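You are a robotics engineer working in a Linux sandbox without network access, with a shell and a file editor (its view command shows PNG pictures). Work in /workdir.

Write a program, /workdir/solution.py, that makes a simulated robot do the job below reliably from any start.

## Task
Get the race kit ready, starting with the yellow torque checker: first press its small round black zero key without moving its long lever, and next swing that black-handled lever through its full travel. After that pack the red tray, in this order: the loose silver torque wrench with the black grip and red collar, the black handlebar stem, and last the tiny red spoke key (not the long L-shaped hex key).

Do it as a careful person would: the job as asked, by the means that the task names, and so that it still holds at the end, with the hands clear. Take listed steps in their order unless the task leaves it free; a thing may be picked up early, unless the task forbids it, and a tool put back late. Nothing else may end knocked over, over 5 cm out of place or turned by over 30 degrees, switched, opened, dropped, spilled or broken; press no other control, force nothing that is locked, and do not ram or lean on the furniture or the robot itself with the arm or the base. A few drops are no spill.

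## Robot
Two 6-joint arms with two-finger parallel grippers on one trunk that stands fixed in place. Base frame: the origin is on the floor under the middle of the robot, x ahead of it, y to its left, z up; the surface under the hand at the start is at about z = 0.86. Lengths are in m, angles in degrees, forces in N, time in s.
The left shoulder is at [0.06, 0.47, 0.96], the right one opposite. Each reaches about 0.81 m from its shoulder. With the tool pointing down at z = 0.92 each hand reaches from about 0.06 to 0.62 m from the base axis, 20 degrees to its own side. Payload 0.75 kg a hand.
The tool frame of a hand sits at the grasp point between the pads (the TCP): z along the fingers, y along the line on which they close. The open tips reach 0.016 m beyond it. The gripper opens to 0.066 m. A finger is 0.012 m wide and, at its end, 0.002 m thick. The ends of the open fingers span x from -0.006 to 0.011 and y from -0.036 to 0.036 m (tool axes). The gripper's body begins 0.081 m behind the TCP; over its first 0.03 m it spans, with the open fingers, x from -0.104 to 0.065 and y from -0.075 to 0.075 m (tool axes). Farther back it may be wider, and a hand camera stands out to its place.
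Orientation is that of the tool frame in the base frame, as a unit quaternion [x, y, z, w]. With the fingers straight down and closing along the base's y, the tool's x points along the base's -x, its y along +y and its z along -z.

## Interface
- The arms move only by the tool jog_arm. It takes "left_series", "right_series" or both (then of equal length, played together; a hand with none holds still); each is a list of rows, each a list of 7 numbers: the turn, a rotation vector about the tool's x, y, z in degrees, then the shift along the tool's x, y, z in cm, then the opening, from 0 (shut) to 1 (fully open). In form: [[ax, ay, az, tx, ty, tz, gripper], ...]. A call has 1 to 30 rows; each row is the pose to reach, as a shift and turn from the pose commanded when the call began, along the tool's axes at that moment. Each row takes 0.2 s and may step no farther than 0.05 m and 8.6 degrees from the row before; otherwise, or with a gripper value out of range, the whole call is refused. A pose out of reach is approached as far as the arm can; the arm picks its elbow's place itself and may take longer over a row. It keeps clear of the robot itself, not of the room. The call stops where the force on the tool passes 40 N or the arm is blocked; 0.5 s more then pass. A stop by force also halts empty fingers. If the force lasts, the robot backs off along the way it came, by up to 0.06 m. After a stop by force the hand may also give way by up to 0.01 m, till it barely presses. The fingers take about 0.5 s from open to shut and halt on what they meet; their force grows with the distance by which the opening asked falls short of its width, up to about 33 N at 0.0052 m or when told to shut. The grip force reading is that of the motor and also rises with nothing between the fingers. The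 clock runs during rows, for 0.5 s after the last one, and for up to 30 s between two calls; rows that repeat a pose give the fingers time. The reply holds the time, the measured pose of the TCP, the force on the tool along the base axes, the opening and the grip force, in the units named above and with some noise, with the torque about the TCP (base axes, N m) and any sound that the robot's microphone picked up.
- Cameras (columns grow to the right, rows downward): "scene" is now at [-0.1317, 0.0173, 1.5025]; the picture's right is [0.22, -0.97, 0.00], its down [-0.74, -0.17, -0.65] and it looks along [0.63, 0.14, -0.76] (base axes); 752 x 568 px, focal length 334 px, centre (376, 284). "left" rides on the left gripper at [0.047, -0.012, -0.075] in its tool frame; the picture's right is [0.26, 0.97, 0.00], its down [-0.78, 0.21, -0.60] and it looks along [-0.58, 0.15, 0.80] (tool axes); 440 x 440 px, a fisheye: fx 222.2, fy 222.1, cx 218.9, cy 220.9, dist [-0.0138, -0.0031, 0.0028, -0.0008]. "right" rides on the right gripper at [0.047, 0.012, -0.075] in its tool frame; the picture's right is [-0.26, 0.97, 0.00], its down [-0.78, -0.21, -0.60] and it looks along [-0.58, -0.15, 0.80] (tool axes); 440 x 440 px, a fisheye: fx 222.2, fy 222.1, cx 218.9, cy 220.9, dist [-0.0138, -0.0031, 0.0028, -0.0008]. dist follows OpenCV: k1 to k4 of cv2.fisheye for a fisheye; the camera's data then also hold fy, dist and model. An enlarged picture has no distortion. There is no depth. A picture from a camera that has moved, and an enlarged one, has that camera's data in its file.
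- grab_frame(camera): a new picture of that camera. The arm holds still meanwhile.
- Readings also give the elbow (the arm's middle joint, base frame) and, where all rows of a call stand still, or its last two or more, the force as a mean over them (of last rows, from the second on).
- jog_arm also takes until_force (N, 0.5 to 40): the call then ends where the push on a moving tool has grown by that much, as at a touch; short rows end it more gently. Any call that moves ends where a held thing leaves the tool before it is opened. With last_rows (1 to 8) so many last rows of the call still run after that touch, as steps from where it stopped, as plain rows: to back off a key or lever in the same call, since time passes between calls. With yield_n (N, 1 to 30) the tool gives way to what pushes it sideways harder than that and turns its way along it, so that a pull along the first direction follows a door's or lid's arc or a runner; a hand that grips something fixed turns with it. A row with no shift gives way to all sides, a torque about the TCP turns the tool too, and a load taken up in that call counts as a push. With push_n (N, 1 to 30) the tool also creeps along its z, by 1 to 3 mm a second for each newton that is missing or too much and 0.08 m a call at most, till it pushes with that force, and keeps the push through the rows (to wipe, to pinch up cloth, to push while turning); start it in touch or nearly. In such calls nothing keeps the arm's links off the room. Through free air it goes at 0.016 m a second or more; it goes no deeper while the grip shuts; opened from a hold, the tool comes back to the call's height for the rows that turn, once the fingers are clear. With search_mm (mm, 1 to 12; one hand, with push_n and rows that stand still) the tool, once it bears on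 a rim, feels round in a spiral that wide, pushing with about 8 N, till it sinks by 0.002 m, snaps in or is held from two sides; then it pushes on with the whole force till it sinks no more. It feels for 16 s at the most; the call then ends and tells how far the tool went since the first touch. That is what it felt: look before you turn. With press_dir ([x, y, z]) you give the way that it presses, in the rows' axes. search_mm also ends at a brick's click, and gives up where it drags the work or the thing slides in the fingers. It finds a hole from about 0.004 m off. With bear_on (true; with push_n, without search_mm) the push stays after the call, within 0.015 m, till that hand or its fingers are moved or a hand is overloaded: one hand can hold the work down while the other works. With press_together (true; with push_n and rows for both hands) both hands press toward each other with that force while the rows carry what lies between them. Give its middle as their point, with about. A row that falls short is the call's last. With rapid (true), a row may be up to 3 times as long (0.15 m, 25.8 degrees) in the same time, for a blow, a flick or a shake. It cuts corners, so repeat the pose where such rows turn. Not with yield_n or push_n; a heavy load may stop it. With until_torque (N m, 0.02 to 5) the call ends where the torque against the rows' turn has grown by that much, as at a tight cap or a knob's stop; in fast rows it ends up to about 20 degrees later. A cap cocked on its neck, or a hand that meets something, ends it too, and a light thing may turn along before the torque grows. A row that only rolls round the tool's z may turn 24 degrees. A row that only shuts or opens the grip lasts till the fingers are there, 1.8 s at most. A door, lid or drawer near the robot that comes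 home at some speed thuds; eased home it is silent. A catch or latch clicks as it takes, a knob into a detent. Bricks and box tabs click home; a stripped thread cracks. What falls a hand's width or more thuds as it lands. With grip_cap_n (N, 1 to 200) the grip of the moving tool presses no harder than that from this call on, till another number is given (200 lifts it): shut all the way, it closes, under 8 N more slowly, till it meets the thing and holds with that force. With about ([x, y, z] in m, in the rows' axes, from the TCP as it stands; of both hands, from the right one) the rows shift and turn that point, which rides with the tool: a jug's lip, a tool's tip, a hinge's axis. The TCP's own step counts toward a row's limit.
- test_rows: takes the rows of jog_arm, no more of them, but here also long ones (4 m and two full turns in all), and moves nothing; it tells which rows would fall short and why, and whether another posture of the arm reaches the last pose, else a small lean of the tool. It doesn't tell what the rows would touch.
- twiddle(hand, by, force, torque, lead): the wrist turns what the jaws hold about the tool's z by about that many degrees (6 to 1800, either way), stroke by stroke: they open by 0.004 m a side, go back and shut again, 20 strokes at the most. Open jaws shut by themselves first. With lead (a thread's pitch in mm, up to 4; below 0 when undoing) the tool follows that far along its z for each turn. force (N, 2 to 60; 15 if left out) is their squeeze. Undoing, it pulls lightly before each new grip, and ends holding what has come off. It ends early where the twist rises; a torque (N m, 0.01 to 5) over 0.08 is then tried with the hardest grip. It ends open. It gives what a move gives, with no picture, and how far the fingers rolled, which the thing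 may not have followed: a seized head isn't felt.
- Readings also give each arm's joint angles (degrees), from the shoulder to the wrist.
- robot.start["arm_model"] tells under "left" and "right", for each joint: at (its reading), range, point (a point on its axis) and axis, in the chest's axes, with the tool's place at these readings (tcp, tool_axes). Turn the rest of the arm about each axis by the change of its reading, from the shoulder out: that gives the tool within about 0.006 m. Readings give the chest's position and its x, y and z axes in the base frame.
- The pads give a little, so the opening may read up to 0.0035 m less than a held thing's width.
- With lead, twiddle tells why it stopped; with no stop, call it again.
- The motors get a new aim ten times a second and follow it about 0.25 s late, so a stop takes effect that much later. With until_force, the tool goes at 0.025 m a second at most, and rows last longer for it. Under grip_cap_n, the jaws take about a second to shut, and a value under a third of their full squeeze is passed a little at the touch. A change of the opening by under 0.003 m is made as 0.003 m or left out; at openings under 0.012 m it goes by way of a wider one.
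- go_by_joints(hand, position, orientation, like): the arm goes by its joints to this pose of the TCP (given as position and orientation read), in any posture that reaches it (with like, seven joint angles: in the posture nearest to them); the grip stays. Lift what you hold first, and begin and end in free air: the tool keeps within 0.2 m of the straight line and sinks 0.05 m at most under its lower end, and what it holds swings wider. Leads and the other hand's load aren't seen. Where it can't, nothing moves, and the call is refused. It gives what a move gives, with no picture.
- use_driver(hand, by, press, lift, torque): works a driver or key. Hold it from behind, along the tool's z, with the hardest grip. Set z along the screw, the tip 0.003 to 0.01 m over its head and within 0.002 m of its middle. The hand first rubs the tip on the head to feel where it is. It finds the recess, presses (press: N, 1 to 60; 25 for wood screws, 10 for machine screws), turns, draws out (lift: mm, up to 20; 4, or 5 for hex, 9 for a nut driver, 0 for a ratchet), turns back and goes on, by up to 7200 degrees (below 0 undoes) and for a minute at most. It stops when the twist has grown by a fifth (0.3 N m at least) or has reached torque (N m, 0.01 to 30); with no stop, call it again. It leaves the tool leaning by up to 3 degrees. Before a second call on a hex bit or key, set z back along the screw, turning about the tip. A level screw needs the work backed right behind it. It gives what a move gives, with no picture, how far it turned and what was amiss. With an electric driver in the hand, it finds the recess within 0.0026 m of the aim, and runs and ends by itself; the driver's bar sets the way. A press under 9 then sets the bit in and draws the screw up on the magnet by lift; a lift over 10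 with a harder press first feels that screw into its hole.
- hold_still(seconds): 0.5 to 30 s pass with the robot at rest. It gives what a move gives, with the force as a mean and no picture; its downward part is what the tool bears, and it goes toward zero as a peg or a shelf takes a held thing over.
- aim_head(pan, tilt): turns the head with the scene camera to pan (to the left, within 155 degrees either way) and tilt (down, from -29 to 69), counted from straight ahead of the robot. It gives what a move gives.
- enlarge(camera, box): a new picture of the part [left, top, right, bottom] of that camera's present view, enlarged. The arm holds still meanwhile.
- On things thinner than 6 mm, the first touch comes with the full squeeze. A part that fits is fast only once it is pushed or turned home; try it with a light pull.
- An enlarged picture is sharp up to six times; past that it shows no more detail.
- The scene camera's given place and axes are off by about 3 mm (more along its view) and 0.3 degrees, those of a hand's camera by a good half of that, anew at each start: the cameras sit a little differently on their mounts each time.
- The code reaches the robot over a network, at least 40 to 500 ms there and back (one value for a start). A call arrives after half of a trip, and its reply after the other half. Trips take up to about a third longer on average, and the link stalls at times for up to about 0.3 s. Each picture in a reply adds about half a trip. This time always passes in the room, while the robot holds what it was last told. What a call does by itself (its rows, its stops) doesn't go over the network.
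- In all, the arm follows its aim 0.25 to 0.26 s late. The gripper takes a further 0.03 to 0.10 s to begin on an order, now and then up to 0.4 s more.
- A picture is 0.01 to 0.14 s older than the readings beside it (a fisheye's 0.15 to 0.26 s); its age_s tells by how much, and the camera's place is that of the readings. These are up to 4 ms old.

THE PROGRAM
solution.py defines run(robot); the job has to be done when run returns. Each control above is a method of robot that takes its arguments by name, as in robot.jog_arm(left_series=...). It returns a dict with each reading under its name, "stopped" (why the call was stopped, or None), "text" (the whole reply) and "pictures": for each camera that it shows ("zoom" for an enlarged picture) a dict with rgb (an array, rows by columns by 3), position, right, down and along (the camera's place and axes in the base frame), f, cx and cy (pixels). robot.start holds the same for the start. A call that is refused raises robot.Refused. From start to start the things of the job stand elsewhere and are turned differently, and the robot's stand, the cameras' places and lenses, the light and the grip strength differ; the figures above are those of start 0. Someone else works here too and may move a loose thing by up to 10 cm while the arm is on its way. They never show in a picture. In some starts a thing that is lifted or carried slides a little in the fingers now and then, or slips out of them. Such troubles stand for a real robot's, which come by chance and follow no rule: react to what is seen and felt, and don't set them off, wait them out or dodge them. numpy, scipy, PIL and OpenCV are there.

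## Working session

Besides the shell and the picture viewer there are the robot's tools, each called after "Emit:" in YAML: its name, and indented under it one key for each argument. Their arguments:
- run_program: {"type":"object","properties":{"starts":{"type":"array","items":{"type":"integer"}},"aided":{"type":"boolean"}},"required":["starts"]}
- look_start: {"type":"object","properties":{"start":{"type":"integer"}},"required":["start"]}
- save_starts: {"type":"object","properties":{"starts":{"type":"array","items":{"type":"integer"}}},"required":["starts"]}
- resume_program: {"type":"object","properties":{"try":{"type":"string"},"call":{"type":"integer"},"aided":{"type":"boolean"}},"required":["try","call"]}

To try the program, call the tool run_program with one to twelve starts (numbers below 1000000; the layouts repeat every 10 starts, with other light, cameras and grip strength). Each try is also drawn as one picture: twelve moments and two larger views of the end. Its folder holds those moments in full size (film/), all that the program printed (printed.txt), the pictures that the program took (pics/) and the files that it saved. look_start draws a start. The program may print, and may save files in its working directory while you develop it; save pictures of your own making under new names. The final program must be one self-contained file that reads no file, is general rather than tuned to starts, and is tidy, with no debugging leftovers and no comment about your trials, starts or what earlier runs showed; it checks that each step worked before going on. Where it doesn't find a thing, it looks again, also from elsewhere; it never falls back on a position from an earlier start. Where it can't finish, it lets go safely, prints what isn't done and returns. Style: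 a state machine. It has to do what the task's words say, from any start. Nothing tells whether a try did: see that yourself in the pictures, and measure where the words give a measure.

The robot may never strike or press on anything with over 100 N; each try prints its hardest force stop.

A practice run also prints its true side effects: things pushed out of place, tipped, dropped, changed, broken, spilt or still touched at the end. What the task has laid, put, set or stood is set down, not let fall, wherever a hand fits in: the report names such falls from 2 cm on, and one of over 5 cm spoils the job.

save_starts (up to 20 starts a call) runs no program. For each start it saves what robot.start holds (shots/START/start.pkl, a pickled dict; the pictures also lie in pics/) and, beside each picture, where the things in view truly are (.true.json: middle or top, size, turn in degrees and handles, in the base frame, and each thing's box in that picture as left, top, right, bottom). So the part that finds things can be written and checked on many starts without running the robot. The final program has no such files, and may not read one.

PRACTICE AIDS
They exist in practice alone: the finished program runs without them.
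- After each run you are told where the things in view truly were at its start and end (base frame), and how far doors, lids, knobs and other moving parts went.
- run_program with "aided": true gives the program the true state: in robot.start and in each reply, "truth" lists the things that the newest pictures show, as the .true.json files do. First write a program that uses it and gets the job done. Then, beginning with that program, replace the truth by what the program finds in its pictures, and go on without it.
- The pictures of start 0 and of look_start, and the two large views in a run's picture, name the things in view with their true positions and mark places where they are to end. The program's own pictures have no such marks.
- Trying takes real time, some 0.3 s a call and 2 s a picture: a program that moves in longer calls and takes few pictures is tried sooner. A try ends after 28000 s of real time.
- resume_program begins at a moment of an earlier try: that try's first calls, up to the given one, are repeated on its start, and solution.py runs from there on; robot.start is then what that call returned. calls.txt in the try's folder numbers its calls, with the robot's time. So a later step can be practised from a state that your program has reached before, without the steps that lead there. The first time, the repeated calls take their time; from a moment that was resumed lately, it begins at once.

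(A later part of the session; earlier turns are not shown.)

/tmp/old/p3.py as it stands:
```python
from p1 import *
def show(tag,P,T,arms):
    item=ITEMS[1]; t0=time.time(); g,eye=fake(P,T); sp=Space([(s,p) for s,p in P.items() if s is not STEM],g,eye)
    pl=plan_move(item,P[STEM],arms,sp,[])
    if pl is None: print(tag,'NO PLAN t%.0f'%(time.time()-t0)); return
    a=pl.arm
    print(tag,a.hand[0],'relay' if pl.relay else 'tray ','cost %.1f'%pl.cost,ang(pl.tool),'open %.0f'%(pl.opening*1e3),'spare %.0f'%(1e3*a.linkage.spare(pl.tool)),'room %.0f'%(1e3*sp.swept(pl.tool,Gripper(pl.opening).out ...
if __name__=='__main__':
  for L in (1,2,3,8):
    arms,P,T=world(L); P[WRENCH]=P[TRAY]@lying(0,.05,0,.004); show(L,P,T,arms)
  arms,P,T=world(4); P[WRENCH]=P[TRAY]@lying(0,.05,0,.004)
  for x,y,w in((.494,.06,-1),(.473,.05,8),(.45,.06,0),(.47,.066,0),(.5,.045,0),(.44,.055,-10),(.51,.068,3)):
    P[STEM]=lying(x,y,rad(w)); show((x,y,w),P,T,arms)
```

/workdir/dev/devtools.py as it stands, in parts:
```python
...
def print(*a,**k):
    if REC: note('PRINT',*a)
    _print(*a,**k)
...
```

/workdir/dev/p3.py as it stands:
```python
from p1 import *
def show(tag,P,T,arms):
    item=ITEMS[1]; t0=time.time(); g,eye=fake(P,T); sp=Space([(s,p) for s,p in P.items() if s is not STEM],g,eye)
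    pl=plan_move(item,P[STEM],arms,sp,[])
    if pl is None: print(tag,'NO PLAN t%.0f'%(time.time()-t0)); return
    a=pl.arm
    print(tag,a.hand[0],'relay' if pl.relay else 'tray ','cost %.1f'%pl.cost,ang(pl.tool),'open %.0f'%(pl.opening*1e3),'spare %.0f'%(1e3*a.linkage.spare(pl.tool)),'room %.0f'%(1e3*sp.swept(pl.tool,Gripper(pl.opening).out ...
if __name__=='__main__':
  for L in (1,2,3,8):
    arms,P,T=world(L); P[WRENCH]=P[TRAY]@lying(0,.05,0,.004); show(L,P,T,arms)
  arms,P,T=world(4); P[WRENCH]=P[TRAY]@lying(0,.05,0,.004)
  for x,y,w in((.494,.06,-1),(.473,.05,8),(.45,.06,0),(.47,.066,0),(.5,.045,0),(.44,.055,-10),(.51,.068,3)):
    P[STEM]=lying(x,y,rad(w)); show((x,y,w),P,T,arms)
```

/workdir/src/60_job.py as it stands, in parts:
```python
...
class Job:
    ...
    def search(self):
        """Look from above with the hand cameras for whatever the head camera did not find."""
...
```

```bash
cd /workdir; sed -n 108,135p src/40_plan.py; cat src/10_geometry.py
```

```text
    def clearance(self, points):
        cells = np.clip(((points - self.CORNER) / self.STEP + 0.5).astype(np.int32), 0, np.array(self.room.shape) - 1)
        return self.room[cells[..., 0], cells[..., 1], cells[..., 2]].astype(float)

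    def floor(self, points):
        return floor_heights(self.grain_map, self.tray, points)

    def swept(self, poses, outline, ways):
        """The least clearance of an outline carried from each pose along its way out."""
        points = apply(poses, outline)
        return np.min([self.clearance(points + share * ways[..., None, :]).min(-1) for share in (0, 0.2, 0.45, 0.7, 1)], 0)

    def elbow_room(self, shapes):
        """Distance over the bench to anything that is not bare, counting the given things as gone."""
        bare = self.grain_map.bare.astype(np.uint8)
        for shape, pose in shapes:
            for part in shape.parts:
                rays = apply(pose, part.corners) - self.eye
                flat = self.eye + rays * (BENCH - self.eye[2]) / rays[:, 2:]
                hull = cv2.convexHull(np.stack(cells_of(flat)[::-1], -1).astype(np.int32))
                cv2.fillConvexPoly(bare, hull, 1)
                cv2.polylines(bare, [hull], True, 1, 14)
        bare = cv2.morphologyEx(bare, cv2.MORPH_CLOSE, square(9))
        bare[self.grain_map.points[..., 0] < self.grain_map.front + 0.03] = 0
        return cv2.distanceTransform(bare, cv2.DIST_L2, 3) * CELL


from contextlib import suppress
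from enum import Enum, auto
from types import SimpleNamespace
from typing import NamedTuple

import cv2
import numpy as np
from scipy.spatial.transform import Rotation

BENCH = 0.86
HANDS = ("right", "left")
UP = np.array([0.0, 0.0, 1.0])
rad = np.radians


class Trouble(Exception):
    """A step did not work out; the state machine looks again and decides anew."""


# ---------------------------------------------------------------- geometry

def rot(vector):
    return Rotation.from_rotvec(vector).as_matrix()


def rotvec(matrix):
    return Rotation.from_matrix(matrix).as_rotvec()


def about(axis, angle):
    """Rotation matrices about coordinate axis 0, 1 or 2 for any array of angles."""
    angle = np.asarray(angle, float)
    i, j = (axis + 1) % 3, (axis + 2) % 3
    out = np.zeros(angle.shape + (3, 3))
    out[..., axis, axis] = 1
    out[..., i, i] = out[..., j, j] = np.cos(angle)
    out[..., j, i] = np.sin(angle)
    out[..., i, j] = -np.sin(angle)
    return out


def frame(position, axes=np.eye(3)):
    """Homogeneous poses from positions and rotation matrices."""
    position = np.asarray(position, float)
    shape = np.broadcast_shapes(position.shape[:-1], axes.shape[:-2])
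    out = np.zeros(shape + (4, 4))
    out[..., :3, :3], out[..., :3, 3], out[..., 3, 3] = axes, position, 1
    return out


def lying(x, y, yaw, z=BENCH):
    return frame(np.stack(np.broadcast_arrays(x, y, z), -1), about(2, yaw))


def inverse(pose):
    back = np.swapaxes(pose[..., :3, :3], -1, -2)
    return frame(-(back @ pose[..., :3, 3:])[..., 0], back)


def apply(pose, points):
    return np.asarray(points, float) @ np.swapaxes(pose[..., :3, :3], -1, -2) + pose[..., None, :3, 3]


def spot(pose, point):
    return pose[..., :3, :3] @ np.asarray(point, float) + pose[..., :3, 3]


def shifted(pose, shift):
    out = pose.copy()
    out[..., :3, 3] += shift
    return out


def nudged(pose, change):
    """The pose after a shift and a turn about its own origin, both in base axes."""
    return frame(pose[:3, 3] + change[:3], rot(change[3:]) @ pose[:3, :3])


def offset(pose, other):
    """The change that nudges one pose into the other."""
    return np.r_[other[:3, 3] - pose[:3, 3], rotvec(other[:3, :3] @ pose[:3, :3].T)]


def heading(pose):
    return np.arctan2(pose[..., 1, 0], pose[..., 0, 0])


def wrapped(angle, period=2 * np.pi):
    return (angle + period / 2) % period - period / 2


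def pointing_down(yaw, pitch=0.0, roll=0.0):
    """Tool axes with the fingers down. The hand camera trails behind the heading yaw;
    pitch swings the tips ahead and roll swings them to the left."""
    return about(2, yaw) @ about(0, roll) @ about(1, -np.asarray(pitch)) @ np.diag([-1.0, 1.0, -1.0])


def straight(start, end, step=0.03, turn=rad(6)):
    """Evenly spaced poses after start, up to and including end."""
    change = offset(start, end)
    count = int(np.ceil(max(np.linalg.norm(change[:3]) / step, np.linalg.norm(change[3:]) / turn, 1)))
    return [nudged(start, change * (i + 1) / count) for i in range(count)]


class Linkage:
    """Closed-form kinematics of one arm: base, shoulder and elbow joints and a ball wrist."""

    TOOL = about(1, -np.pi / 2) @ np.diag([-1.0, 1.0, -1.0])

    def __init__(self, model, chest):
        shoulder, elbow, wrist = (np.array(model["point"][i]) for i in (1, 3, 5))
        self.shoulder = shoulder + chest
        self.upper = np.linalg.norm(elbow - shoulder)
        self.fore = np.linalg.norm(wrist - elbow)
        self.hand = np.linalg.norm(np.array(model["tcp"]) - wrist)
        self.limits = rad([model["range"][i][1] for i in (4, 5, 6)])

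    def joints(self, pose):
        """Joint angles for tool poses, and how far the arm is from being stretched."""
        wrist = pose[..., :3, 3] - self.hand * pose[..., :3, 2] - self.shoulder
        out, span = np.hypot(wrist[..., 0], wrist[..., 1]), np.linalg.norm(wrist, axis=-1)
        base, dip = np.arctan2(wrist[..., 1], wrist[..., 0]), np.arctan2(-wrist[..., 2], out)
        a, b = self.upper, self.fore
        upper = dip - np.arccos(np.clip((a * a + span * span - b * b) / (2 * a * span), -1, 1))
        fore = dip + np.arccos(np.clip((b * b + span * span - a * a) / (2 * b * span), -1, 1))
        w = about(1, -fore) @ about(2, -base) @ pose[..., :3, :3] @ self.TOOL.T
        angles = np.stack([base, upper, fore - upper, np.arctan2(w[..., 1, 0], -w[..., 2, 0]),
                           np.arccos(np.clip(w[..., 0, 0], -1, 1)), np.arctan2(w[..., 0, 1], w[..., 0, 2])], -1)
        return angles, a + b - span

    def chain(self, angles):
        """The tool pose for joint angles, with a point on each joint's axis and that axis."""
        base = about(2, angles[..., 0])
        upper, fore = base @ about(1, angles[..., 1]), base @ about(1, angles[..., 1] + angles[..., 2])
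        rolled = fore @ about(0, angles[..., 3])
        axes = rolled @ about(1, angles[..., 4]) @ about(0, angles[..., 5]) @ self.TOOL
        elbow = self.shoulder + self.upper * upper[..., 0]
        wrist = elbow + self.fore * fore[..., 0]
        shoulder = np.broadcast_to(self.shoulder, elbow.shape)
        return (frame(wrist + self.hand * axes[..., 2], axes),
                np.stack([shoulder, shoulder, elbow, wrist, wrist, wrist], -2),
                np.stack([base[..., 2], base[..., 1], base[..., 1], fore[..., 0], rolled[..., 1], axes[..., 2]], -2))

    def spare(self, pose):
        """How far tool poses are from full stretch; negative where a joint comes near its limit."""
        angles, spare = self.joints(pose)
        wrist = np.abs(angles[..., 3:])
        free = ((wrist < self.limits - rad([95, 3, 12])).all(-1) & (wrist[..., 1] > rad(20))
                & (spare < 0.40) & (np.abs(angles[..., 0]) < rad(100)))
        return np.where(free, spare, -1.0)

    def within_reach(self, pose, spare=0.003):
        """Tool poses drawn in towards the shoulder, at their height, as far as the reach demands."""
        wrist = pose[..., :3, 3] - self.hand * pose[..., :3, 2] - self.shoulder
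        most = np.sqrt((self.upper + self.fore - spare) ** 2 - wrist[..., 2] ** 2)
        excess = np.maximum(1 - most / np.hypot(wrist[..., 0], wrist[..., 1]), 0)
        return shifted(pose, -excess[..., None] * wrist * [1, 1, 0])

    def arc(self, start, end, rise=0.0):
        """Close-set poses between two tool poses that keep the joints within range, arched by rise.
        The arm swings about its base mostly while it is drawn in, but does not bow back towards the bench's edge."""
        (first, spare_first), (last, spare_last) = self.joints(start), self.joints(end)
        share = np.linspace(0, 1, 161)
        shares = np.tile(share[:, None], 6)
        shares[:, 0] += np.clip((spare_first - spare_last) / 0.05, -1, 1) * share * (1 - share)
        path = self.chain(first + shares * (last - first))[0]
        arch = np.minimum(1, 5 * np.minimum(share, 1 - share))
        line = np.linspace(start[:3, 3], end[:3, 3], len(share))
        path[:, 0, 3], path[:, 2, 3] = np.maximum(path[:, 0, 3], line[:, 0]), line[:, 2] + rise * arch
        return self.within_reach(path, np.minimum(spare_first + share * (spare_last - spare_first) + 0.03 * arch, 0.055))


def paced(path, step, turn=rad(6)):
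    """Rows picked from a close-set path, with a gentle start and end."""
    moves = np.linalg.norm(np.diff(path[:, :3, 3], axis=0), axis=1)
    turns = np.linalg.norm(rotvec(path[1:, :3, :3] @ np.swapaxes(path[:-1, :3, :3], 1, 2)), axis=1)
    effort = np.r_[0, np.cumsum(np.maximum(moves / step, turns / turn))]
    count = int(np.ceil(effort[-1]))
    marks = (np.arange(count) + 0.5) * effort[-1] / max(count, 1)
    return list(path[np.searchsorted(effort, marks)]) + [path[-1]]
```

```bash
cd /workdir; cat src/30_things.py
```

```text
# ---------------------------------------------------------------- the things and how they are found

RED, BLACK, STEEL, YELLOW, ANY = range(5)
GOOD_MATCH = 0.48


class Part:
    """A convex piece of a thing: a box, or a rod along its own z."""

    def __init__(self, colour, pose, half, is_rod):
        self.colour, self.pose, self.half, self.is_rod = colour, pose, np.array(half), is_rod
        if is_rod:
            ring = np.linspace(0, 2 * np.pi, 20, endpoint=False)
            unit = [(np.cos(a), np.sin(a), z) for z in (-1, 1) for a in ring]
        else:
            unit = [(x, y, z) for z in (-1, 1) for x in (-1, 1) for y in (-1, 1)]
        self.corners = apply(pose, np.array(unit) * self.half)

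    def distance(self, points):
        """Signed distance of points given in the thing's frame."""
        local = np.abs((points - self.pose[:3, 3]) @ self.pose[:3, :3])
        beyond = local - self.half
        if self.is_rod:
            beyond = np.stack([np.hypot(local[..., 0], local[..., 1]) - self.half[0], beyond[..., 2]], -1)
        return np.linalg.norm(np.maximum(beyond, 0), axis=-1) + np.minimum(beyond.max(-1), 0)

    def outline(self):
        """A sparse set of points on the surface, for clearance checks."""
        low, high = np.split(self.corners, 2)
        every = max(len(low) // 8, 1)
        shares = np.linspace(0, 1, int(np.ceil(self.half[2] / 0.015)) + 1)
        return np.vstack([(low + share * (high - low))[::every] for share in shares])


def box(colour, low, high):
    """Sizes of parts are given in mm."""
    low, high = np.array(low) / 1000, np.array(high) / 1000
    return Part(colour, frame((low + high) / 2), (high - low) / 2, False)


def rod(colour, start, end, radius):
    start, end = np.array(start) / 1000, np.array(end) / 1000
    length = np.linalg.norm(end - start)
    axes = Rotation.align_vectors([end - start], [UP])[0].as_matrix()
    return Part(colour, frame((start + end) / 2, axes), (radius / 1000, radius / 1000, length / 2), True)


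class Shape:
    """The parts of a thing in its own frame, whose origin lies on what the thing rests on."""

    def __init__(self, name, parts):
        self.name, self.parts = name, parts
        self.colours = {part.colour for part in parts} - {ANY}
        self.corners = np.vstack([part.corners for part in parts])
        self.outline = np.vstack([part.outline() for part in parts])
        self.middle = (self.corners.min(0) + self.corners.max(0)) / 2
        self.radius = np.linalg.norm((self.corners - self.middle)[:, :2], axis=1).max()

    def distance(self, points):
        return np.min([part.distance(points) for part in self.parts], 0)


TRAY_FLOOR, TRAY_RIM = 0.004, 0.05
ZERO_KEY = Shape("zero key", [rod(BLACK, (-55, -38, 60), (-55, -38, 70), 10.5)])
CHECKER = Shape("torque checker", [
    box(BLACK, (-115, -80, 0), (35, 80, 8)), box(YELLOW, (-94, -60, 8), (20, 60, 59)),
    box(ANY, (-79, -14, 59), (-50, 55, 60)), rod(ANY, (0, 0, 60), (0, 0, 94), 13.5),
    rod(ANY, (-55, -38, 59), (-55, -38, 61), 15)])
LEVER = Shape("lever", [rod(STEEL, (0, -13, 85), (0, -150, 85), 7.5), rod(BLACK, (0, -150, 85), (0, -250, 85), 12)])
CHECKER_AT_REST = Shape("torque checker", CHECKER.parts + ZERO_KEY.parts + LEVER.parts)
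TRAY = Shape("red tray", [
    box(RED, (-150, -110, 0), (150, 110, 4)),
    box(RED, (-150, -110, 0), (150, -106, 50)), box(RED, (-150, 106, 0), (150, 110, 50)),
    box(RED, (-150, -110, 0), (-146, 110, 50)), box(RED, (146, -110, 0), (150, 110, 50))])
WRENCH = Shape("torque wrench", [
    rod(BLACK, (-129, 0, 12.5), (-40, 0, 12.5), 12.5), rod(RED, (-40, 0, 12.5), (-22, 0, 12.5), 11),
    rod(STEEL, (-22, 0, 12.5), (100, 0, 12.5), 7.5), rod(STEEL, (113.5, 0, 0), (113.5, 0, 23), 15.5)])
STEM = Shape("stem", [
    rod(BLACK, (-56.5, 0, 0), (-56.5, 0, 40), 18), rod(BLACK, (-45, 0, 20), (45, 0, 20), 16),
    rod(BLACK, (52, -22, 20), (52, 22, 20), 20)])
SPOKE_KEY = Shape("spoke key", [rod(RED, (0, 0, 0), (0, 0, 12), 19)])


FINGER_TIP = 0.017
FINGER_MIDDLE = 0.002
FULL_GAP = 0.066
CAMERA_SEAT = np.array([0.047, 0.0, -0.075])


class Gripper:
    """The hand's convex pieces in the tool frame, for a given gap between the fingers."""

    def __init__(self, gap):
        half = gap * 500
        pieces = []
        for side in (1, -1):
            tip, wide, root = ([(2 + sx * x, side * (half + y), z) for sx, y in ((1, a), (1, b), (-1, b), (-1, a))]
                               for x, a, b, z in ((8, 0, 2, 17), (29, 6, 27, -50), (22, 7, 28, -74)))
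            pieces += [(tip, wide, 12), (wide, root, 3)]
        for (x0, x1), (y0, y1), (z0, z1) in (((-20, 23), (-77, 77), (-72, -100)), ((-38, 32), (-77, 77), (-95, -108)),
                                             ((23, 66), (-25, 25), (-70, -97)), ((-105, -35), (-25, 25), (-98, -140)),
                                             ((-30, 30), (-30, 30), (-108, -220))):
            ends = [[(x0, y, z0), (x1, y, z0), (x1, y, z1), (x0, y, z1)] for y in (y0, y1)]
            pieces.append((*ends, 14 if z0 == -72 else 4))
        self.parts = [SimpleNamespace(colour=ANY, corners=np.array(a + b) / 1000) for a, b, _ in pieces]
        self.clouds = [np.linspace(a, b, count).reshape(-1, 3) / 1000 for a, b, count in pieces]
        backs = [(cloud[1::4] + cloud[2::4]) / 2 for cloud in self.clouds[:4]]
        self.outline, self.body = np.vstack(self.clouds + backs), np.vstack(self.clouds[4:8])

    def leaves_free(self, camera, tool):
        """Mask of the part of its own camera's picture that the hand does not cover."""
        covered = np.zeros(camera.rgb.shape[:2], np.uint8)
        for cloud in self.clouds[:5]:
            rings = apply(tool, cloud).reshape(-1, 4, 3)
            points = np.linspace(rings, np.roll(rings, 1, axis=1), 5).reshape(-1, 3)
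            for piece in np.array_split(points[np.argsort(points @ tool[:3, 1])], 3 if cloud is self.clouds[4] else 1):
                cv2.fillConvexPoly(covered, cv2.convexHull(camera.project(piece).astype(np.int32)), 1)
        rows, columns = np.indices(covered.shape)
        inside = np.hypot(columns - camera.centre[0], rows - camera.centre[1]) < camera.focal[0] * 1.02
        return (inside & (cv2.dilate(covered, square(9)) == 0)).astype(np.float32)


def colour_layers(rgb):
    """For each colour, +1 where a pixel shows it and -1 where it does not."""
    def above(value, level, width):
        return np.clip((value - level) / width + 0.5, 0, 1)

    warm, yellow, light = tints(rgb)
    wood = (warm > 0.2) & (warm < 0.5) & (yellow > 0.28) & (yellow < 0.7) & (light > 3.9)
    light = light - (np.median(light[wood]) if wood.mean() > 0.03 else 4.6)
    red = above(warm - 0.5 * np.maximum(yellow - 0.4, 0), 0.85, 0.3) * above(light + warm, -0.3, 0.3)
    plain = above(-np.maximum(np.abs(warm - 0.05), 0.8 * np.abs(yellow - 0.06)), -0.2, 0.1)
    dark = above(-light, 0.7, 0.3) * above(-warm, -0.6, 0.2)
    gold = above(yellow, 0.9, 0.3) * (1 - red)
    untinted = above(-warm - yellow - 0.22 * light, -0.32, 0.35) * above(warm + yellow, -0.4, 0.2)
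    mirroring_red = above(-light - warm, 0.3, 0.3) * above(warm - 2 * yellow, 0.0, 0.2)
    black = np.maximum(untinted * (0.5 + 0.5 * above(-light, 0.35, 0.4)), 0.7 * mirroring_red)
    steel = np.maximum(plain * (1 - 0.5 * dark), 0.5 * dark * untinted)
    return 2 * np.stack([red, black, steel, gold], -1).astype(np.float32) - 1


class Sight:
    """What is seen from one eye: one picture, or several enlargements. free masks the usable
    part of a picture; in_the_way lists the shapes and poses of arms in view."""

    def __init__(self, cameras, free=None, in_the_way=()):
        self.cameras, self.eye, self.in_the_way = cameras, cameras[0].eye, list(in_the_way)
        self.colours = [colour_layers(camera.rgb) for camera in cameras]
        self.free = [np.ones(c.rgb.shape[:2], np.float32) if free is None else free for c in cameras]

    def sample(self, layers, points):
        """One layer per camera merged at a grid of points, and the mask of the points in view."""
        merged, seen = 0, np.zeros(points.shape[:2], bool)
        for camera, layer, free in zip(self.cameras, layers, self.free):
            values, inside = camera.sample([layer, free], points)
            new = (inside > 0.99) & ~seen
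            merged, seen = merged + values * (new[..., None] if values.ndim == 3 else new), seen | new
        return merged, seen


class View:
    """A sight laid out on a level plane, with what other known things hide or account for blanked."""

    def __init__(self, sight, middle, half, cell, others):
        self.eye, self.cell = sight.eye, cell
        self.origin = np.array(middle) - np.r_[np.broadcast_to(half, 2), 0]
        x, y = (np.arange(0, 2 * h, cell) for h in np.broadcast_to(half, 2))
        self.points = self.origin + np.stack(np.broadcast_arrays(x[:, None], y[None, :], 0.0), -1)
        self.colours, self.open = sight.sample(sight.colours, self.points)
        self.gains = np.moveaxis(self.colours, -1, 0).copy()
        self.taken = np.zeros(self.gains.shape, bool)
        mirroring = np.maximum(self.gains[STEEL], np.minimum(-self.gains[RED], np.maximum(-self.gains[BLACK], 0)))
        for shape, pose in others + sight.in_the_way:
            for part in shape.parts:
                corners = apply(pose, part.corners)
                like = self.mask(corners, 0.0015)
                self.taken[slice(None) if part.colour == ANY else part.colour] |= like
                if shape is TRAY:
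                    self.gains[STEEL][like] = mirroring[like]
                if corners[:, 2].max() > middle[2] + 0.002:
                    corners[:, 2] = np.maximum(corners[:, 2], middle[2])
                    self.open &= ~self.mask(corners, 0.001)
        self.gains[self.taken] = np.minimum(self.gains[self.taken], 0)
        self.gains *= self.open

    def cells(self, points):
        """Where points appear, as columns and rows in sixteenths of a cell."""
        rays = points - self.eye
        flat = self.eye[:2] + rays[:, :2] * ((self.origin[2] - self.eye[2]) / np.minimum(rays[:, 2:], -0.01))
        return np.round((flat - self.origin[:2])[:, ::-1] / self.cell * 16).astype(np.int32)

    def grown(self, mask, distance):
        return cv2.dilate(mask.astype(np.uint8), square(2 * int(round(distance / self.cell)) + 1)) > 0

    def mask(self, corners, grow):
        out = np.zeros(self.open.shape, np.uint8)
        cv2.fillConvexPoly(out, cv2.convexHull(self.cells(corners)), 1, shift=4)
        return self.grown(out, grow)

    def paint(self, shape, pose):
        """The thing's colours as they would appear, counted from 1."""
        out = np.zeros(self.open.shape, np.uint8)
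        cells = np.split(self.cells(apply(pose, shape.corners)), np.cumsum([len(part.corners) for part in shape.parts]))
        layers = list(zip(shape.parts, cells))
        if shape is WRENCH:
            eye = spot(inverse(pose), self.eye)
            layers.sort(key=lambda layer: layer[0].half[2] - abs(layer[0].pose[0, 3] - eye[0]))
        for part, corners in layers:
            cv2.fillConvexPoly(out, cv2.convexHull(corners), part.colour + 1, shift=4)
        return out

    def gain(self, shape, pose):
        painted = self.paint(shape, pose)
        return sum(float(self.gains[c][painted == c + 1].sum()) for c in shape.colours)

    def quality(self, shape, pose):
        """How well the thing's colours fill its outline and end there (1 at best), and the share in view."""
        painted = self.paint(shape, pose)
        fills, spills = [], []
        for colour in shape.colours:
            inside, gain = painted == colour + 1, self.gains[colour]
            telling = inside & self.open & ~self.taken[colour]
            rim = self.grown(inside, 0.007) & ~self.grown(painted, 0.002)
            if telling.sum() > max(0.00006 / self.cell ** 2, 0.3 * (inside & self.open).sum()):
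                fills.append((gain[telling].mean() + 1) / 2)
                spills.append((gain[rim] > 0.3).mean() if rim.any() else 0)
        if not fills:
            return 0.0, 0.0
        return (np.mean(fills) + min(fills)) / 2 - np.mean(spills), self.open[painted > 0].mean()


class Match(NamedTuple):
    """Where a thing is seen, how well it fits there and which share of it is in view."""

    pose: np.ndarray
    quality: float
    share: float

    def merit(self):
        return self.quality * min(1.0, self.share / 0.45)


def climb(score, count, step=4.0, least=0.3):
    """Pattern search for the best of count values, starting from zeros."""
    units = np.eye(count)
    moves = [s * u for u in units for s in (1, -1)]
    pairs = [s * units[i] + t * units[j] for i in range(count) for j in range(i) for s in (0.7, -0.7) for t in (0.7, -0.7)]
    values = np.zeros(count)
    best = score(values)
    while step >= least:
        for choices in (moves, pairs):
            before = best
            for move in choices:
                while (trial := score(values + step * move)) > best:
                    values, best = values + step * move, trial
            if best > before:
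                break
        else:
            step /= 2
    return values


def fit(shape, pose, sights, others, freedom=(0, 1, 5), pivot=None):
    """Adjust a thing's pose to what is seen. freedom names the shifts (0 to 2) and turns (3 to 5)
    allowed, along the axes of pivot."""
    middle = spot(pose, shape.middle)
    pivot = frame(middle) if pivot is None else pivot
    cell = float(np.clip(shape.radius / 110, 0.0004, 0.0012))
    views = [View(sight, middle, 1.15 * shape.radius + 0.03, cell, others) for sight in sights]
    units = np.eye(6)[list(freedom)] * np.r_[[0.001] * 3, [0.0015 / shape.radius * (shape is not SPOKE_KEY)] * 3]
    relative = inverse(pivot) @ pose

    def placed(values):
        change = values @ units
        return pivot @ frame(change[:3], rot(change[3:])) @ relative

    def score(values):
        trial = placed(values)
        return sum(view.gain(shape, trial) for view in views) - 1e-6 / cell ** 2 * (values ** 2).sum() / 4

    pose = placed(climb(score, len(freedom)))
    quality, share = np.array([view.quality(shape, pose) for view in views]).T
    return Match(pose, quality @ share / (share.sum() + 1e-9), share.max())


def find(shape, sight, others, middle, half):
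    """The best few matches of a thing lying within half the sides of a rectangle round a point of the bench."""
    cell = float(np.clip(shape.radius / 25, 0.002, 0.006))
    middle = np.r_[middle[:2], BENCH + shape.middle[2]]
    view = View(sight, middle, np.add(half, shape.radius), cell, others)
    stencil = View(sight, middle, cell * np.ceil((shape.radius + 0.04) / cell), cell, [])
    anchor = (int(round((middle[0] - stencil.origin[0]) / cell)),) * 2
    best, best_yaw = np.full(view.open.shape, -np.inf, np.float32), np.zeros(view.open.shape)
    for yaw in [0.0] if shape is SPOKE_KEY else np.linspace(0, 2 * np.pi, 60, endpoint=False):
        turned = about(2, yaw)
        painted = stencil.paint(shape, frame(middle - turned @ shape.middle, turned))
        rim = stencil.grown(painted, 3 * cell) & ~stencil.grown(painted, cell)
        score = 0
        for colour in shape.colours:
            inside = painted == colour + 1
            near = rim & stencil.grown(inside, 3 * cell)
            kernel = inside / max(inside.sum(), 1) - 0.5 * near / max(near.sum(), 1)
            score = score + cv2.filter2D(view.gains[colour], -1, kernel.astype(np.float32), anchor=anchor)
        best_yaw[score > best] = yaw
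        best = np.maximum(best, score)
    best[(np.abs(view.points[..., :2] - middle[:2]) > half).any(-1)] = -np.inf
    matches = []
    for _ in range(6):
        at = np.unravel_index(best.argmax(), best.shape)
        for yaw in (best_yaw[at], best_yaw[at] + np.pi) if shape is STEM else (best_yaw[at],):
            turned = about(2, yaw)
            matches.append(fit(shape, frame(view.points[at] - turned @ shape.middle, turned), [sight], others))
        if max(map(Match.merit, matches)) > 0.75:
            break
        best[np.linalg.norm(view.points - view.points[at], axis=-1) < 0.04] = -np.inf
    return matches


def propped(shape, pose, eye):
    """Poses of a long thing that look alike from an eye: flat, and with either or both ends as high as the tray's rim."""
    ends = apply(pose, shape.middle + np.outer([-1, 1], [shape.radius, 0, 0]))
    rays = (eye - ends) / (eye - ends)[:, 2:]
    poses = []
    for heights in np.array([[0, 0], [0, 1], [1, 0], [1, 1]]) * TRAY_RIM:
        tail, head = ends + rays * (BENCH + shape.middle[2] + heights - ends[:, 2])[:, None]
        x, y, z = head - tail
        axes = about(2, np.arctan2(y, x)) @ about(1, -np.arctan2(z, np.hypot(x, y)))
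        poses.append(frame((tail + head) / 2 - axes @ shape.middle, axes))
    return poses


def fit_in_depth(shape, pose, sights, others):
    """The best match of a long thing to two sights, given where the first alone would put it.
    One end should be down, or both on the rim."""
    def credit(match):
        heights = apply(match.pose, np.outer([-1, 1], [shape.radius, 0, 0]))[:, 2] - BENCH
        return match.merit() - 6 * min(abs(heights.min()), np.abs(heights - TRAY_RIM).sum())

    return max((fit(shape, start, sights, others, (0, 1, 2, 4, 5), start @ frame(shape.middle))
                for start in propped(shape, pose, sights[0].eye)), key=credit)


def find_slit(sight, others, floor, half):
    """The best match of the spoke key within half the sides of a rectangle round a pose on its floor,
    told by the dark slit across its top. That gives its heading, and shows even against the red tray."""
    top, cell = 2 * SPOKE_KEY.middle[2] * UP, 0.0007
    view = View(sight, floor[:3, 3] + top, np.abs(floor[:2, :2]) @ np.broadcast_to(half, 2) + 0.035, cell, others)
    shade = sight.sample([np.log(blur(c.rgb[..., 0].astype(np.float32), 0.6) + 6) for c in sight.cameras], view.points)[0]
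    red = cv2.morphologyEx(view.colours[..., RED] * view.open, cv2.MORPH_CLOSE, square(11)) > 0.3
    groove = np.clip(cv2.morphologyEx(shade, cv2.MORPH_BLACKHAT, square(11)) / 0.2, 0, 1) * (red & view.open)
    x, y = np.mgrid[-48:49, -48:49] * cell
    out = np.hypot(x, y)

    def mean(layer, mask):
        return cv2.filter2D(layer.astype(np.float32), -1, (mask / mask.sum()).astype(np.float32))

    hole, inside = mean(groove, out < 0.002), mean(red, out < 0.017)
    allowed = (np.abs(apply(inverse(floor), view.points)[..., :2]) <= half).all(-1)
    matches = []
    for yaw in rad(np.arange(0, 180, 6)):
        across, along = np.abs(x * np.cos(yaw) + y * np.sin(yaw)), y * np.cos(yaw) - x * np.sin(yaw)
        line = (across < 0.0009) & (out > 0.004) & (out < 0.017)
        halves = [mean(groove, line & (side * along > 0)) for side in (1, -1)]
        around = ((across > 0.004) & (out < 0.015)) / 4 + ((across < 0.002) & (out > 0.023) & (out < 0.033))
        score = np.where(allowed, (np.minimum(*halves) + hole) / 2 - mean(groove, around) - 2 * (1 - inside), -np.inf)
        at = np.unravel_index(score.argmax(), score.shape)
        matches.append(Match(frame(view.points[at] - top, about(2, yaw)), max(float(score[at]), 0.0), 1.0))
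    return max(matches, key=Match.merit)


def confirm_key(disc, sight, others):
    """The spoke key's match, given the best red disc in sight. Without a slit that is something else,
    and the key may lie in the tray, where no disc stands out."""
    slit, tray = find_slit(sight, others, disc.pose, 0.003), dict(others).get(TRAY)
    match = Match(frame(disc.pose[:3, 3], slit.pose[:3, :3]), (disc.merit() + slit.merit()) / 2, 1.0)
    if match.merit() > GOOD_MATCH or tray is None:
        return match
    return find_slit(sight, others, shifted(tray, TRAY_FLOOR * UP), TRAY.parts[0].half[:2] - 0.017)
```

```bash
cd /workdir; python3 - <<'E'
import glob,re,collections
d=collections.defaultdict(list)
for f in sorted(glob.glob('runs/01[1-8]*/log.txt')):
    item=None
    for l in open(f):
        m=re.search(r'PLAN (\w+)',l)
        if m: item=m.group(1)
        if re.search(r' grasp/grip ',l): d[item].append(float(re.search(r'gap ([\d.]+)',l).group(1)))
for k,v in d.items(): print(k,len(v),sorted(v))
E
cat dev/sub.py; cat dev/p4.py | head -40
```

```text
wrench 108 [0.0, 0.0, 0.0, 0.0, 0.0, 0.0, 0.0, 0.0, 12.2, 12.5, 12.7, 13.1, 13.3, 13.3, 13.3, 13.3, 13.4, 13.5, 13.6, 13.6, 14.0, 15.1, 15.1, 15.2, 15.2, 15.2, 15.2, 15.2, 15.2, 15.2, 15.2, 15.2, 15.2, 15.2, 15.2, 15.2, 15.2, 15.2, 15.2, 15.2, 15.2, 15.2, 15.2, 15.2, 15.2, 15.2, 15.3, 15.3, 15.3, 15.3, 15.3, 15.3, 15.3, 15.3, 15.3, 15.3, 15.3, 15.3, 15.3, 15.3, 15.3, 15.3, 15.3, 15.3, 15.3, 15.3, 15.3, 15.3, 15.3, 15.4, 15.4, 15.4, 15.4, 15.4, 15.4, 15.4, 15.4, 15.4, 15.4, 15.4, 15.4, 15.4, 15.4, 15.4, 15.4, 15.4, 15.4, 15.4, 15.4, 15.4, 15.4, 15.4, 15.4, 15.4, 15.4, 15.4, 15.4, 15.5, 15.5, 15.5, 15.5, 15.5, 15.5, 15.5, 15.5, 15.5, 15.5, 15.6]
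stem 65 [31.3, 31.3, 31.3, 31.3, 31.3, 31.4, 31.4, 31.4, 31.4, 31.4, 31.5, 31.5, 31.5, 31.5, 31.5, 31.5, 31.5, 31.5, 31.6, 31.6, 31.6, 31.7, 31.7, 31.7, 31.7, 31.7, 31.7, 31.8, 31.9, 31.9, 31.9, 31.9, 32.0, 32.0, 32.0, 32.0, 32.0, 32.0, 32.0, 32.0, 32.0, 32.1, 32.1, 32.2, 32.2, 32.2, 32.2, 32.2, 32.3, 32.4, 32.4, 32.5, 32.5, 32.8, 32.8, 32.8, 33.0, 33.3, 33.7, 33.8, 33.8, 36.0, 36.9, 38.7, 41.0]
spoke 77 [26.7, 26.8, 26.9, 26.9, 26.9, 26.9, 26.9, 26.9, 26.9, 26.9, 26.9, 26.9, 26.9, 26.9, 26.9, 26.9, 26.9, 26.9, 27.0, 27.0, 27.0, 27.0, 27.0, 27.0, 27.0, 27.0, 27.0, 27.0, 27.0, 27.0, 27.0, 27.0, 27.0, 27.0, 27.0, 27.0, 27.0, 27.1, 27.1, 27.1, 27.1, 27.1, 27.1, 27.3, 27.3, 27.3, 27.3, 27.4, 37.1, 37.1, 37.1, 37.1, 37.1, 37.2, 37.2, 37.2, 37.2, 37.3, 37.3, 37.3, 37.4, 37.4, 37.4, 37.4, 37.4, 37.4, 37.4, 37.4, 37.4, 37.4, 37.4, 37.6, 37.6, 37.6, 45.0, 45.0, 45.2]
def sub(f,a,b,n=1):
    f='/workdir/'+f; s=open(f).read(); assert s.count(a)==n,(f,a,s.count(a)); open(f,'w').write(s.replace(a,b))
G,C,T,P,A,J='src/10_geometry.py','src/20_camera.py','src/30_things.py','src/40_plan.py','src/50_arm.py','src/60_job.py'
from p3 import *
arms,P,T=world(4); P[WRENCH]=P[TRAY]@lying(0,.05,0,.004)
for x,y,w in((.494,.06,-1),(.473,.05,8),(.5,.045,0),(.47,.042,0)):
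    P[STEM]=lying(x,y,rad(w)); t0=time.time(); g,eye=fake(P,T); sp=Space([(s,p) for s,p in P.items() if s is not STEM],g,eye)
    try: a,s,e=plan_shove(ITEMS[1],P[STEM],arms,sp)
    except Trouble as t: print(t); continue
    print((x,y,w),a.hand,ang(s),(s[:3,3]*1e3).round(),(e[:3,3]*1e3).round(),'spare %.0f %.0f'%(1e3*a.linkage.spare(s),1e3*a.linkage.spare(e)),'room %.0f'%(1e3*sp.swept(s,Gripper(0).outline,e[:3,3]-s[:3,3])),'t%.0f'%(time.time()-t0))
    d=e[:3,3]-s[:3,3]; P[STEM]=shifted(P[STEM],d*(1-.012/np.linalg.norm(d))); show('   then',P,T,arms)
```

```bash
cd /workdir; for f in runs/01[1-8]*/log.txt; do grep -H -E " grasp/grip .*gap (0\.0|36\.|38\.7|45\.)" $f | cut -c1-170; done; grep -E "PLAN|PRINT" runs/015_start69/log.txt | cut -c1-150 | head -30
```

```text
runs/011_start21/log.txt:#188 t269 grasp/grip l n4 pos [190.5 260.3 883.8] lag [1.8 2. -2.4] F [2.6 -2.6 -3.5] gap 0.0 spare 341 
runs/011_start21/log.txt:#214 t305 grasp/grip l n4 pos [170. 253.4 881.5] lag [1.2 2.6 -3.3] F [2.3 -2.3 -3.3] gap 0.0 spare 337 
runs/011_start21/log.txt:#239 t342 grasp/grip l n4 pos [189.9 262. 884.4] lag [1. 3.5 -3.4] F [3.1 -6.1 -4.8] gap 0.0 spare 379 
runs/011_start21/log.txt:#265 t378 grasp/grip l n4 pos [165.6 269.2 881.] lag [1.3 1.9 -2.9] F [-0.6 -4.2 -3.] gap 0.0 spare 388 
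runs/011_start21/log.txt:#291 t418 grasp/grip l n4 pos [159.7 264.1 881.5] lag [1.4 1.3 -3.9] F [0.2 -2.3 -4.] gap 0.0 spare 327 
runs/011_start21/log.txt:#334 t479 grasp/grip l n4 pos [169.2 273.7 883.7] lag [1.5 2.8 -3.1] F [0.8 0.4 -3.5] gap 0.0 spare 371 
runs/011_start21/log.txt:#359 t514 grasp/grip l n4 pos [166.6 264.5 885.8] lag [1.1 2.8 -4.7] F [3.3 -4.1 -2.9] gap 0.0 spare 384 
runs/011_start21/log.txt:#397 t576 grasp/grip l n4 pos [177.2 256.6 883.4] lag [1.8 3.1 -3.3] F [0. -0.9 -3.9] gap 0.0 spare 331 
runs/012_start21/log.txt:#195 t275 grasp/grip l n4 pos [550.4 64.7 894.5] lag [3.8 3.6 -6.3] F [-5.3 5.4 2.7] gap 36.9 spare 22 {'lever': 0.1}
runs/012_start40/log.txt:#251 t378 grasp/grip l n4 pos [385.7 -62.3 884.3] lag [-1.1 1.2 -3.8] F [-2.2 5.7 0.] gap 45.0 spare 53 {'lever': 0.1}
runs/013_start50/log.txt:#237 t376 grasp/grip l n4 pos [387.9 -55.9 881.3] lag [-1.1 1.9 -8.3] F [-3.5 9.5 -0.3] gap 45.2 spare 38 {'lever': 0.1}
runs/015_start64/log.txt:#226 t302 grasp/grip l n4 pos [556.3 63.1 898.1] lag [0.1 -0.2 -0.2] F [-5.4 5.6 4.8] gap 36.0 spare 31 
runs/018_start80/log.txt:#212 t366 grasp/grip l n4 pos [440.9 172.8 884.6] lag [0.3 2.2 -8.7] F [5.2 -5.6 0.5] gap 38.7 spare 112 
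runs/018_start80/log.txt:#258 t436 grasp/grip l n4 pos [386.6 -62. 879.7] lag [1. 2.4 -12.9] F [1. -0.5 0.1] gap 45.0 spare 40 
#87 PLAN wrench right relay cost 6.1 tilt12 roll-2 open 46 spare 218/189 -> 93/70 room 45 goal [340. -15.] 105 tcp [-2. 0. 22.]
#131 PLAN wrench left tray cost 3.6 tilt20 roll0 open 46 spare 99/77 -> 296/261 room 45 goal [344. 281.] -179 tcp [0. 0. 25.]
PRINT TEST DROP wrench share 0.96
PRINT carry: the wrench is not in the fingers
#163 PLAN wrench left tray cost 1.6 tilt0 roll0 open 46 spare 235/204 -> 240/209 room 31 goal [344. 281.] -179 tcp [-4. 0. 19.]
#206 PLAN stem left tray cost 4.3 tilt28 roll0 open 50 spare 63/45 -> 250/222 room 8 goal [398. 213.] 169 tcp [3. -0. 22.]
PRINT TEST DROP stem share 0.86
PRINT carry: the stem is not in the fingers
#238 PLAN stem left tray cost 1.4 tilt4 roll0 open 57 spare 162/136 -> 175/148 room 13 goal [401. 213.] 170 tcp [2. 0. 20.]
#282 PLAN spoke key right relay cost 4.8 tilt3 roll3 open 62 spare 89/67 -> 71/49 room 10 goal [340. -30.] 105 tcp [-2. 0. 21.]
#327 PLAN spoke key left tray cost 1.2 tilt12 roll0 open 62 spare 65/44 -> 285/249 room 45 goal [287. 220.] 140 tcp [1. -0. 24.]
PRINT TEST DROP spoke key share 0.38
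PRINT carry: the spoke key is not in the fingers
#359 PLAN spoke key left tray cost 0.3 tilt0 roll0 open 62 spare 87/64 -> 239/207 room 45 goal [273. 203.] 125 tcp [-2. 0. 23.]
PRINT The race kit is ready.
```

```bash
cd /workdir; for r in 012_start40 013_start50 018_start80; do echo == $r; grep -n "PLAN spoke" runs/$r/log.txt | head -1 | cut -d: -f1 | while read n; do sed -n "$((n-2)),$((n+60))p" runs/$r/log.txt | grep -v "descend\|look " | cut -c1-210 | head -18; done; done
```

```text
== 012_start40
#232 slit spoke key [391.2 -61.2 860.] yaw 48.0 tilt 0.0 q0.95 v1.00 truth err [-2.8 0.8 -1.] yaw -134.0 tilt 3
#232 found spoke key [392.6 -61.9 860.] yaw 48.0 tilt 0.0 q1.00 v1.00 truth err [-1.4 0.1 -1.] yaw -134.0 tilt 3
#232 PLAN spoke key left tray cost 6.4 tilt36 roll0 open 62 spare 58/42 -> 276/248 room 10 goal [296. 172.] 90 tcp [0. 7. 22.]
#233 t356 approach/grip l n4 pos [220.4 501.9 1115.3] lag [-0.5 2.6 -3.9] F [3.8 -1.8 -1.6] gap 62.3 spare 219 {'lever': 0.1}
#234 t362 approach/go l n22 pos [335.2 -43.7 960.1] err [1.3 1.3 3.5] lag [0.2 4.3 1.2] F [-5.3 18.1 -2.] gap 62.3 spare 69 {'lever': 0.1}
#236 fit spoke key [392.6 -62.2 860.] yaw 48.0 tilt 0.0 q1.00 v1.00 moved [0. -0.4 0.] [0. 0. 0.] truth err [-1.4 -0.2 -1.] yaw -134.0 tilt 3
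#243 fit spoke key [392.6 -62.7 860.] yaw 48.0 tilt 0.0 q0.99 v1.00 moved [0. -0.8 0.] [0. 0. 0.] truth err [-1.4 -0.7 -1.] yaw -134.0 tilt 3
#250 t376 grasp/ease l n1 pos [385.7 -62.3 884.2] lag [-1.1 1.2 -3.9] F [-3.8 10.8 -1.4] gap 62.3 spare 53 {'lever': 0.1}
#251 t378 grasp/grip l n4 pos [385.7 -62.3 884.3] lag [-1.1 1.2 -3.8] F [-2.2 5.7 0.] gap 45.0 spare 53 {'lever': 0.1}
#252 t380 grasp/move l n7 pos [386.7 -62.6 949.6] err [0.4 -1.7 -7.] lag [0. 1.3 -25.4] F [0.3 1.5 -8.4] gap 45.0 spare 36 {'lever': 0.1}
#255 fit red tray [359.4 203.9 860.] yaw -0.2 tilt 0.0 q0.95 v0.39 moved [-0.6 -0.1 0.] [0. 0. -0.2] truth err [-0.6 0.9 0.] yaw 0.0 tilt 0
#255 fit spoke key [392.3 -63.8 926.4] yaw 74.0 tilt 0.9 q0.94 v0.99 moved [-0.6 0.2 0.2] [0. 0. -0.] truth err [-2.6 0.1 -1.6] yaw -133.0 tilt 3
#255 goal (array([296., 172.]), '90') held [9.1 -0. 23.1] true in hand [2.6 0.6 18.5]
#256 t386 carry/go l n10 pos [289.8 173. 964.6] err [0. 1. 1.5] lag [0.6 -0.1 -3.1] F [4.8 -12.3 -0.5] gap 45.0 spare 248 {'lever': 0.1}
#259 fit red tray [359.4 203.9 860.] yaw 0.0 tilt 0.0 q0.94 v0.41 moved [-0.6 -0.1 0.] [0. 0. 0.] truth err [-0.6 0.9 0.] yaw 0.0 tilt 0
#259 fit spoke key [296.8 173.1 939.3] yaw 89.9 tilt 1.0 q0.00 v0.00 moved [0.8 -0. -1.1] [-0. -0. 0.] truth err [0.8 0.2 -0.7] yaw -117.0 tilt 2
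#259 goal (array([296., 172.]), '90') held [9.1 -0. 23.1] true in hand [5.8 -0.2 18.7]
#271 t399 set_down/let_go/ease l n1 pos [291. 171.4 888.8] lag [-1. 1.4 0.8] F [0. 2.6 -1.] gap 45.1 spare 272 {'lever': 0.1}
== 013_start50
#218 slit spoke key [394.5 -57.7 860.] yaw 48.0 tilt 0.0 q0.95 v1.00 truth err [0.5 4.3 -1.] yaw -134.0 tilt 3
#218 found spoke key [396. -58.4 860.] yaw 48.0 tilt 0.0 q0.99 v1.00 truth err [2. 3.6 -1.] yaw -134.0 tilt 3
#218 PLAN spoke key left tray cost 7.0 tilt28 roll0 open 62 spare 43/26 -> 178/154 room 11 goal [265. 189.] -90 tcp [0. 8. 20.]
#219 t349 approach/grip l n4 pos [217.7 502. 1116.] lag [1. 1.2 -0.5] F [5. -1.4 3.1] gap 62.3 spare 220 {'lever': 0.1}
#221 t358 approach/go l n34 pos [348.7 -43.9 960.4] err [-1.2 1.2 5.5] lag [0.4 2.5 1.9] F [-8.1 21.8 -3.6] gap 62.3 spare 43 {'lever': 0.1}
#223 fit spoke key [396. -58.4 860.] yaw 48.0 tilt 0.0 q1.00 v1.00 moved [0. 0. 0.] [0. 0. 0.] truth err [2. 3.6 -1.] yaw -134.0 tilt 3
#230 fit spoke key [395.5 -58.5 860.] yaw 48.0 tilt 0.0 q0.99 v1.00 moved [-0.5 -0.1 0.] [0. 0. 0.] truth err [1.5 3.5 -1.] yaw -134.0 tilt 3
#236 t374 grasp/ease l n1 pos [387.8 -55.5 879.8] lag [-1.2 2.3 -9.8] F [-6.3 13.4 -5.4] gap 62.3 spare 38 {'lever': 0.1}
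#237 t376 grasp/grip l n4 pos [387.9 -55.9 881.3] lag [-1.1 1.9 -8.3] F [-3.5 9.5 -0.3] gap 45.2 spare 38 {'lever': 0.1}
#238 t378 grasp/move l n7 pos [387.5 -57.7 952.4] err [-0.3 -1.4 -2.5] lag [1.2 1. -24.3] F [-1.5 2.6 -7.5] gap 45.2 spare 20 {'lever': 0.1}
#241 fit red tray [361.5 205. 860.] yaw 0.0 tilt 0.0 q0.91 v0.39 moved [0.5 0. 0.] [0. 0. 0.] truth err [1.5 5. 0.] yaw 0.0 tilt 0
#241 fit spoke key [393.8 -60.1 936.8] yaw 74.0 tilt 0.5 q0.92 v0.98 moved [-1.1 0.3 4.5] [-0. -0. -0.] truth err [-0.1 3.9 2.8] yaw -134.0 tilt 2
#241 goal (array([265., 189.]), '-90') held [-1.9 0. 18.1] true in hand [0.7 3.7 15.7] swivel left 0.0
#243 t391 carry/go l n35 pos [272.1 190.6 954.2] err [0.4 1.7 -1.6] lag [0.5 -1.2 -5.3] F [12.1 -11.7 -0.3] gap 45.2 spare 159 {'lever': 0.1}
#246 fit red tray [361.9 205.4 860.] yaw 0.0 tilt 0.0 q0.93 v0.58 moved [0.9 0.4 0.] [0. 0. 0.] truth err [1.9 5.4 0.] yaw 0.0 tilt 0
#246 fit spoke key [270.5 190.6 931.4] yaw -90.6 tilt 1.0 q0.00 v0.00 moved [5.7 -0.2 -5.8] [-0. -0. 0.] truth err [4.5 3.7 -2.6] yaw 62.0 tilt 2
#246 goal (array([265., 189.]), '-90') held [-1.9 0. 18.1] true in hand [-1.6 -3.7 15.1] swivel left 0.0
#256 t404 set_down/let_go/ease l n1 pos [272. 188.8 885.] lag [-0.4 0.7 -1.1] F [2.3 0.4 1.1] gap 45.2 spare 178 {'lever': 0.1}
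== 018_start80
#238 slit spoke key [395. -63.4 860.] yaw 48.0 tilt 0.0 q0.96 v1.00 truth err [1. -1.4 -1.] yaw -134.0 tilt 3
#238 found spoke key [395.7 -63.4 860.] yaw 48.0 tilt 0.0 q0.99 v1.00 truth err [1.7 -1.4 -1.] yaw -134.0 tilt 3
#238 PLAN spoke key left tray cost 7.5 tilt28 roll0 open 62 spare 39/22 -> 178/154 room 9 goal [264. 185.] -89 tcp [0. 8. 20.]
#239 t408 approach/grip l n4 pos [218.5 497.6 1122.2] lag [0.3 -0. -2.4] F [3.4 -0.7 -1.5] gap 61.4 spare 209 
#241 t417 approach/go l n34 pos [350.9 -51. 956.9] err [1.3 -0.8 2.] lag [2.5 3.6 -5.7] F [-8. 22.4 -4.7] gap 61.4 spare 48 
#243 fit spoke key [395.1 -63.6 860.] yaw 48.0 tilt 0.0 q0.98 v1.00 moved [-0.6 -0.2 0.] [0. 0. 0.] truth err [1.1 -1.6 -1.] yaw -134.0 tilt 3
#250 fit spoke key [394.5 -63.8 860.] yaw 48.0 tilt 0.0 q0.97 v1.00 moved [-1.2 -0.4 0.] [0. 0. 0.] truth err [0.5 -1.8 -1.] yaw -134.0 tilt 3
#257 t435 grasp/ease l n1 pos [386.1 -62.1 879.4] lag [0.5 2.3 -13.2] F [-3.2 6.6 -2.4] gap 61.4 spare 40 
#258 t436 grasp/grip l n4 pos [386.6 -62. 879.7] lag [1. 2.4 -12.9] F [1. -0.5 0.1] gap 45.0 spare 40 
#259 t439 grasp/move l n7 pos [387.8 -61.6 946.4] err [1.1 -0.1 -8.4] lag [0.1 1.8 -33.8] F [-1.4 1.3 -7.5] gap 45.0 spare 23 
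#260 t440 grasp/rise/move l n1 pos [387.7 -62.1 953.4] err [-0.1 -0.5 -1.5] lag [-0. 1.3 -31.4] F [-2. 2.7 -8.4] gap 45.0 spare 21 
#263 fit red tray [362.5 204.4 860.] yaw -0.0 tilt 0.0 q0.91 v0.37 moved [3. 1.2 0.] [0. 0. -1.3] truth err [0.5 -3.6 0.] yaw 0.0 tilt 0
#263 fit spoke key [395.9 -64.6 937.4] yaw 73.9 tilt 0.5 q0.93 v0.95 moved [0.4 -0.1 2.9] [-0. 0. 0.] truth err [-0. -1.6 0.4] yaw -133.0 tilt 3
#263 goal (array([266., 188.]), '-90') held [-0.4 0. 18.8] true in hand [1.9 -1.6 13.7] swivel left 0.0
#265 t452 carry/go l n33 pos [277.8 178.5 966.2] err [-1.4 0.5 7.7] lag [1. -0. -10.3] F [11.6 -11.9 0.5] gap 45.0 spare 145 
#266 t454 carry/go/grip l n4 pos [278. 178.3 966.5] lag [1.2 -0.2 -10.] F [9.2 -9.5 0.5] gap 66.0 spare 145 
#267 t456 carry/go/grip l n4 pos [278. 178.6 966.6] lag [1.2 0.1 -9.9] F [10.1 -9. 0.9] gap 0.0 spare 146 
PRINT TEST DROP spoke key share 0.94
```

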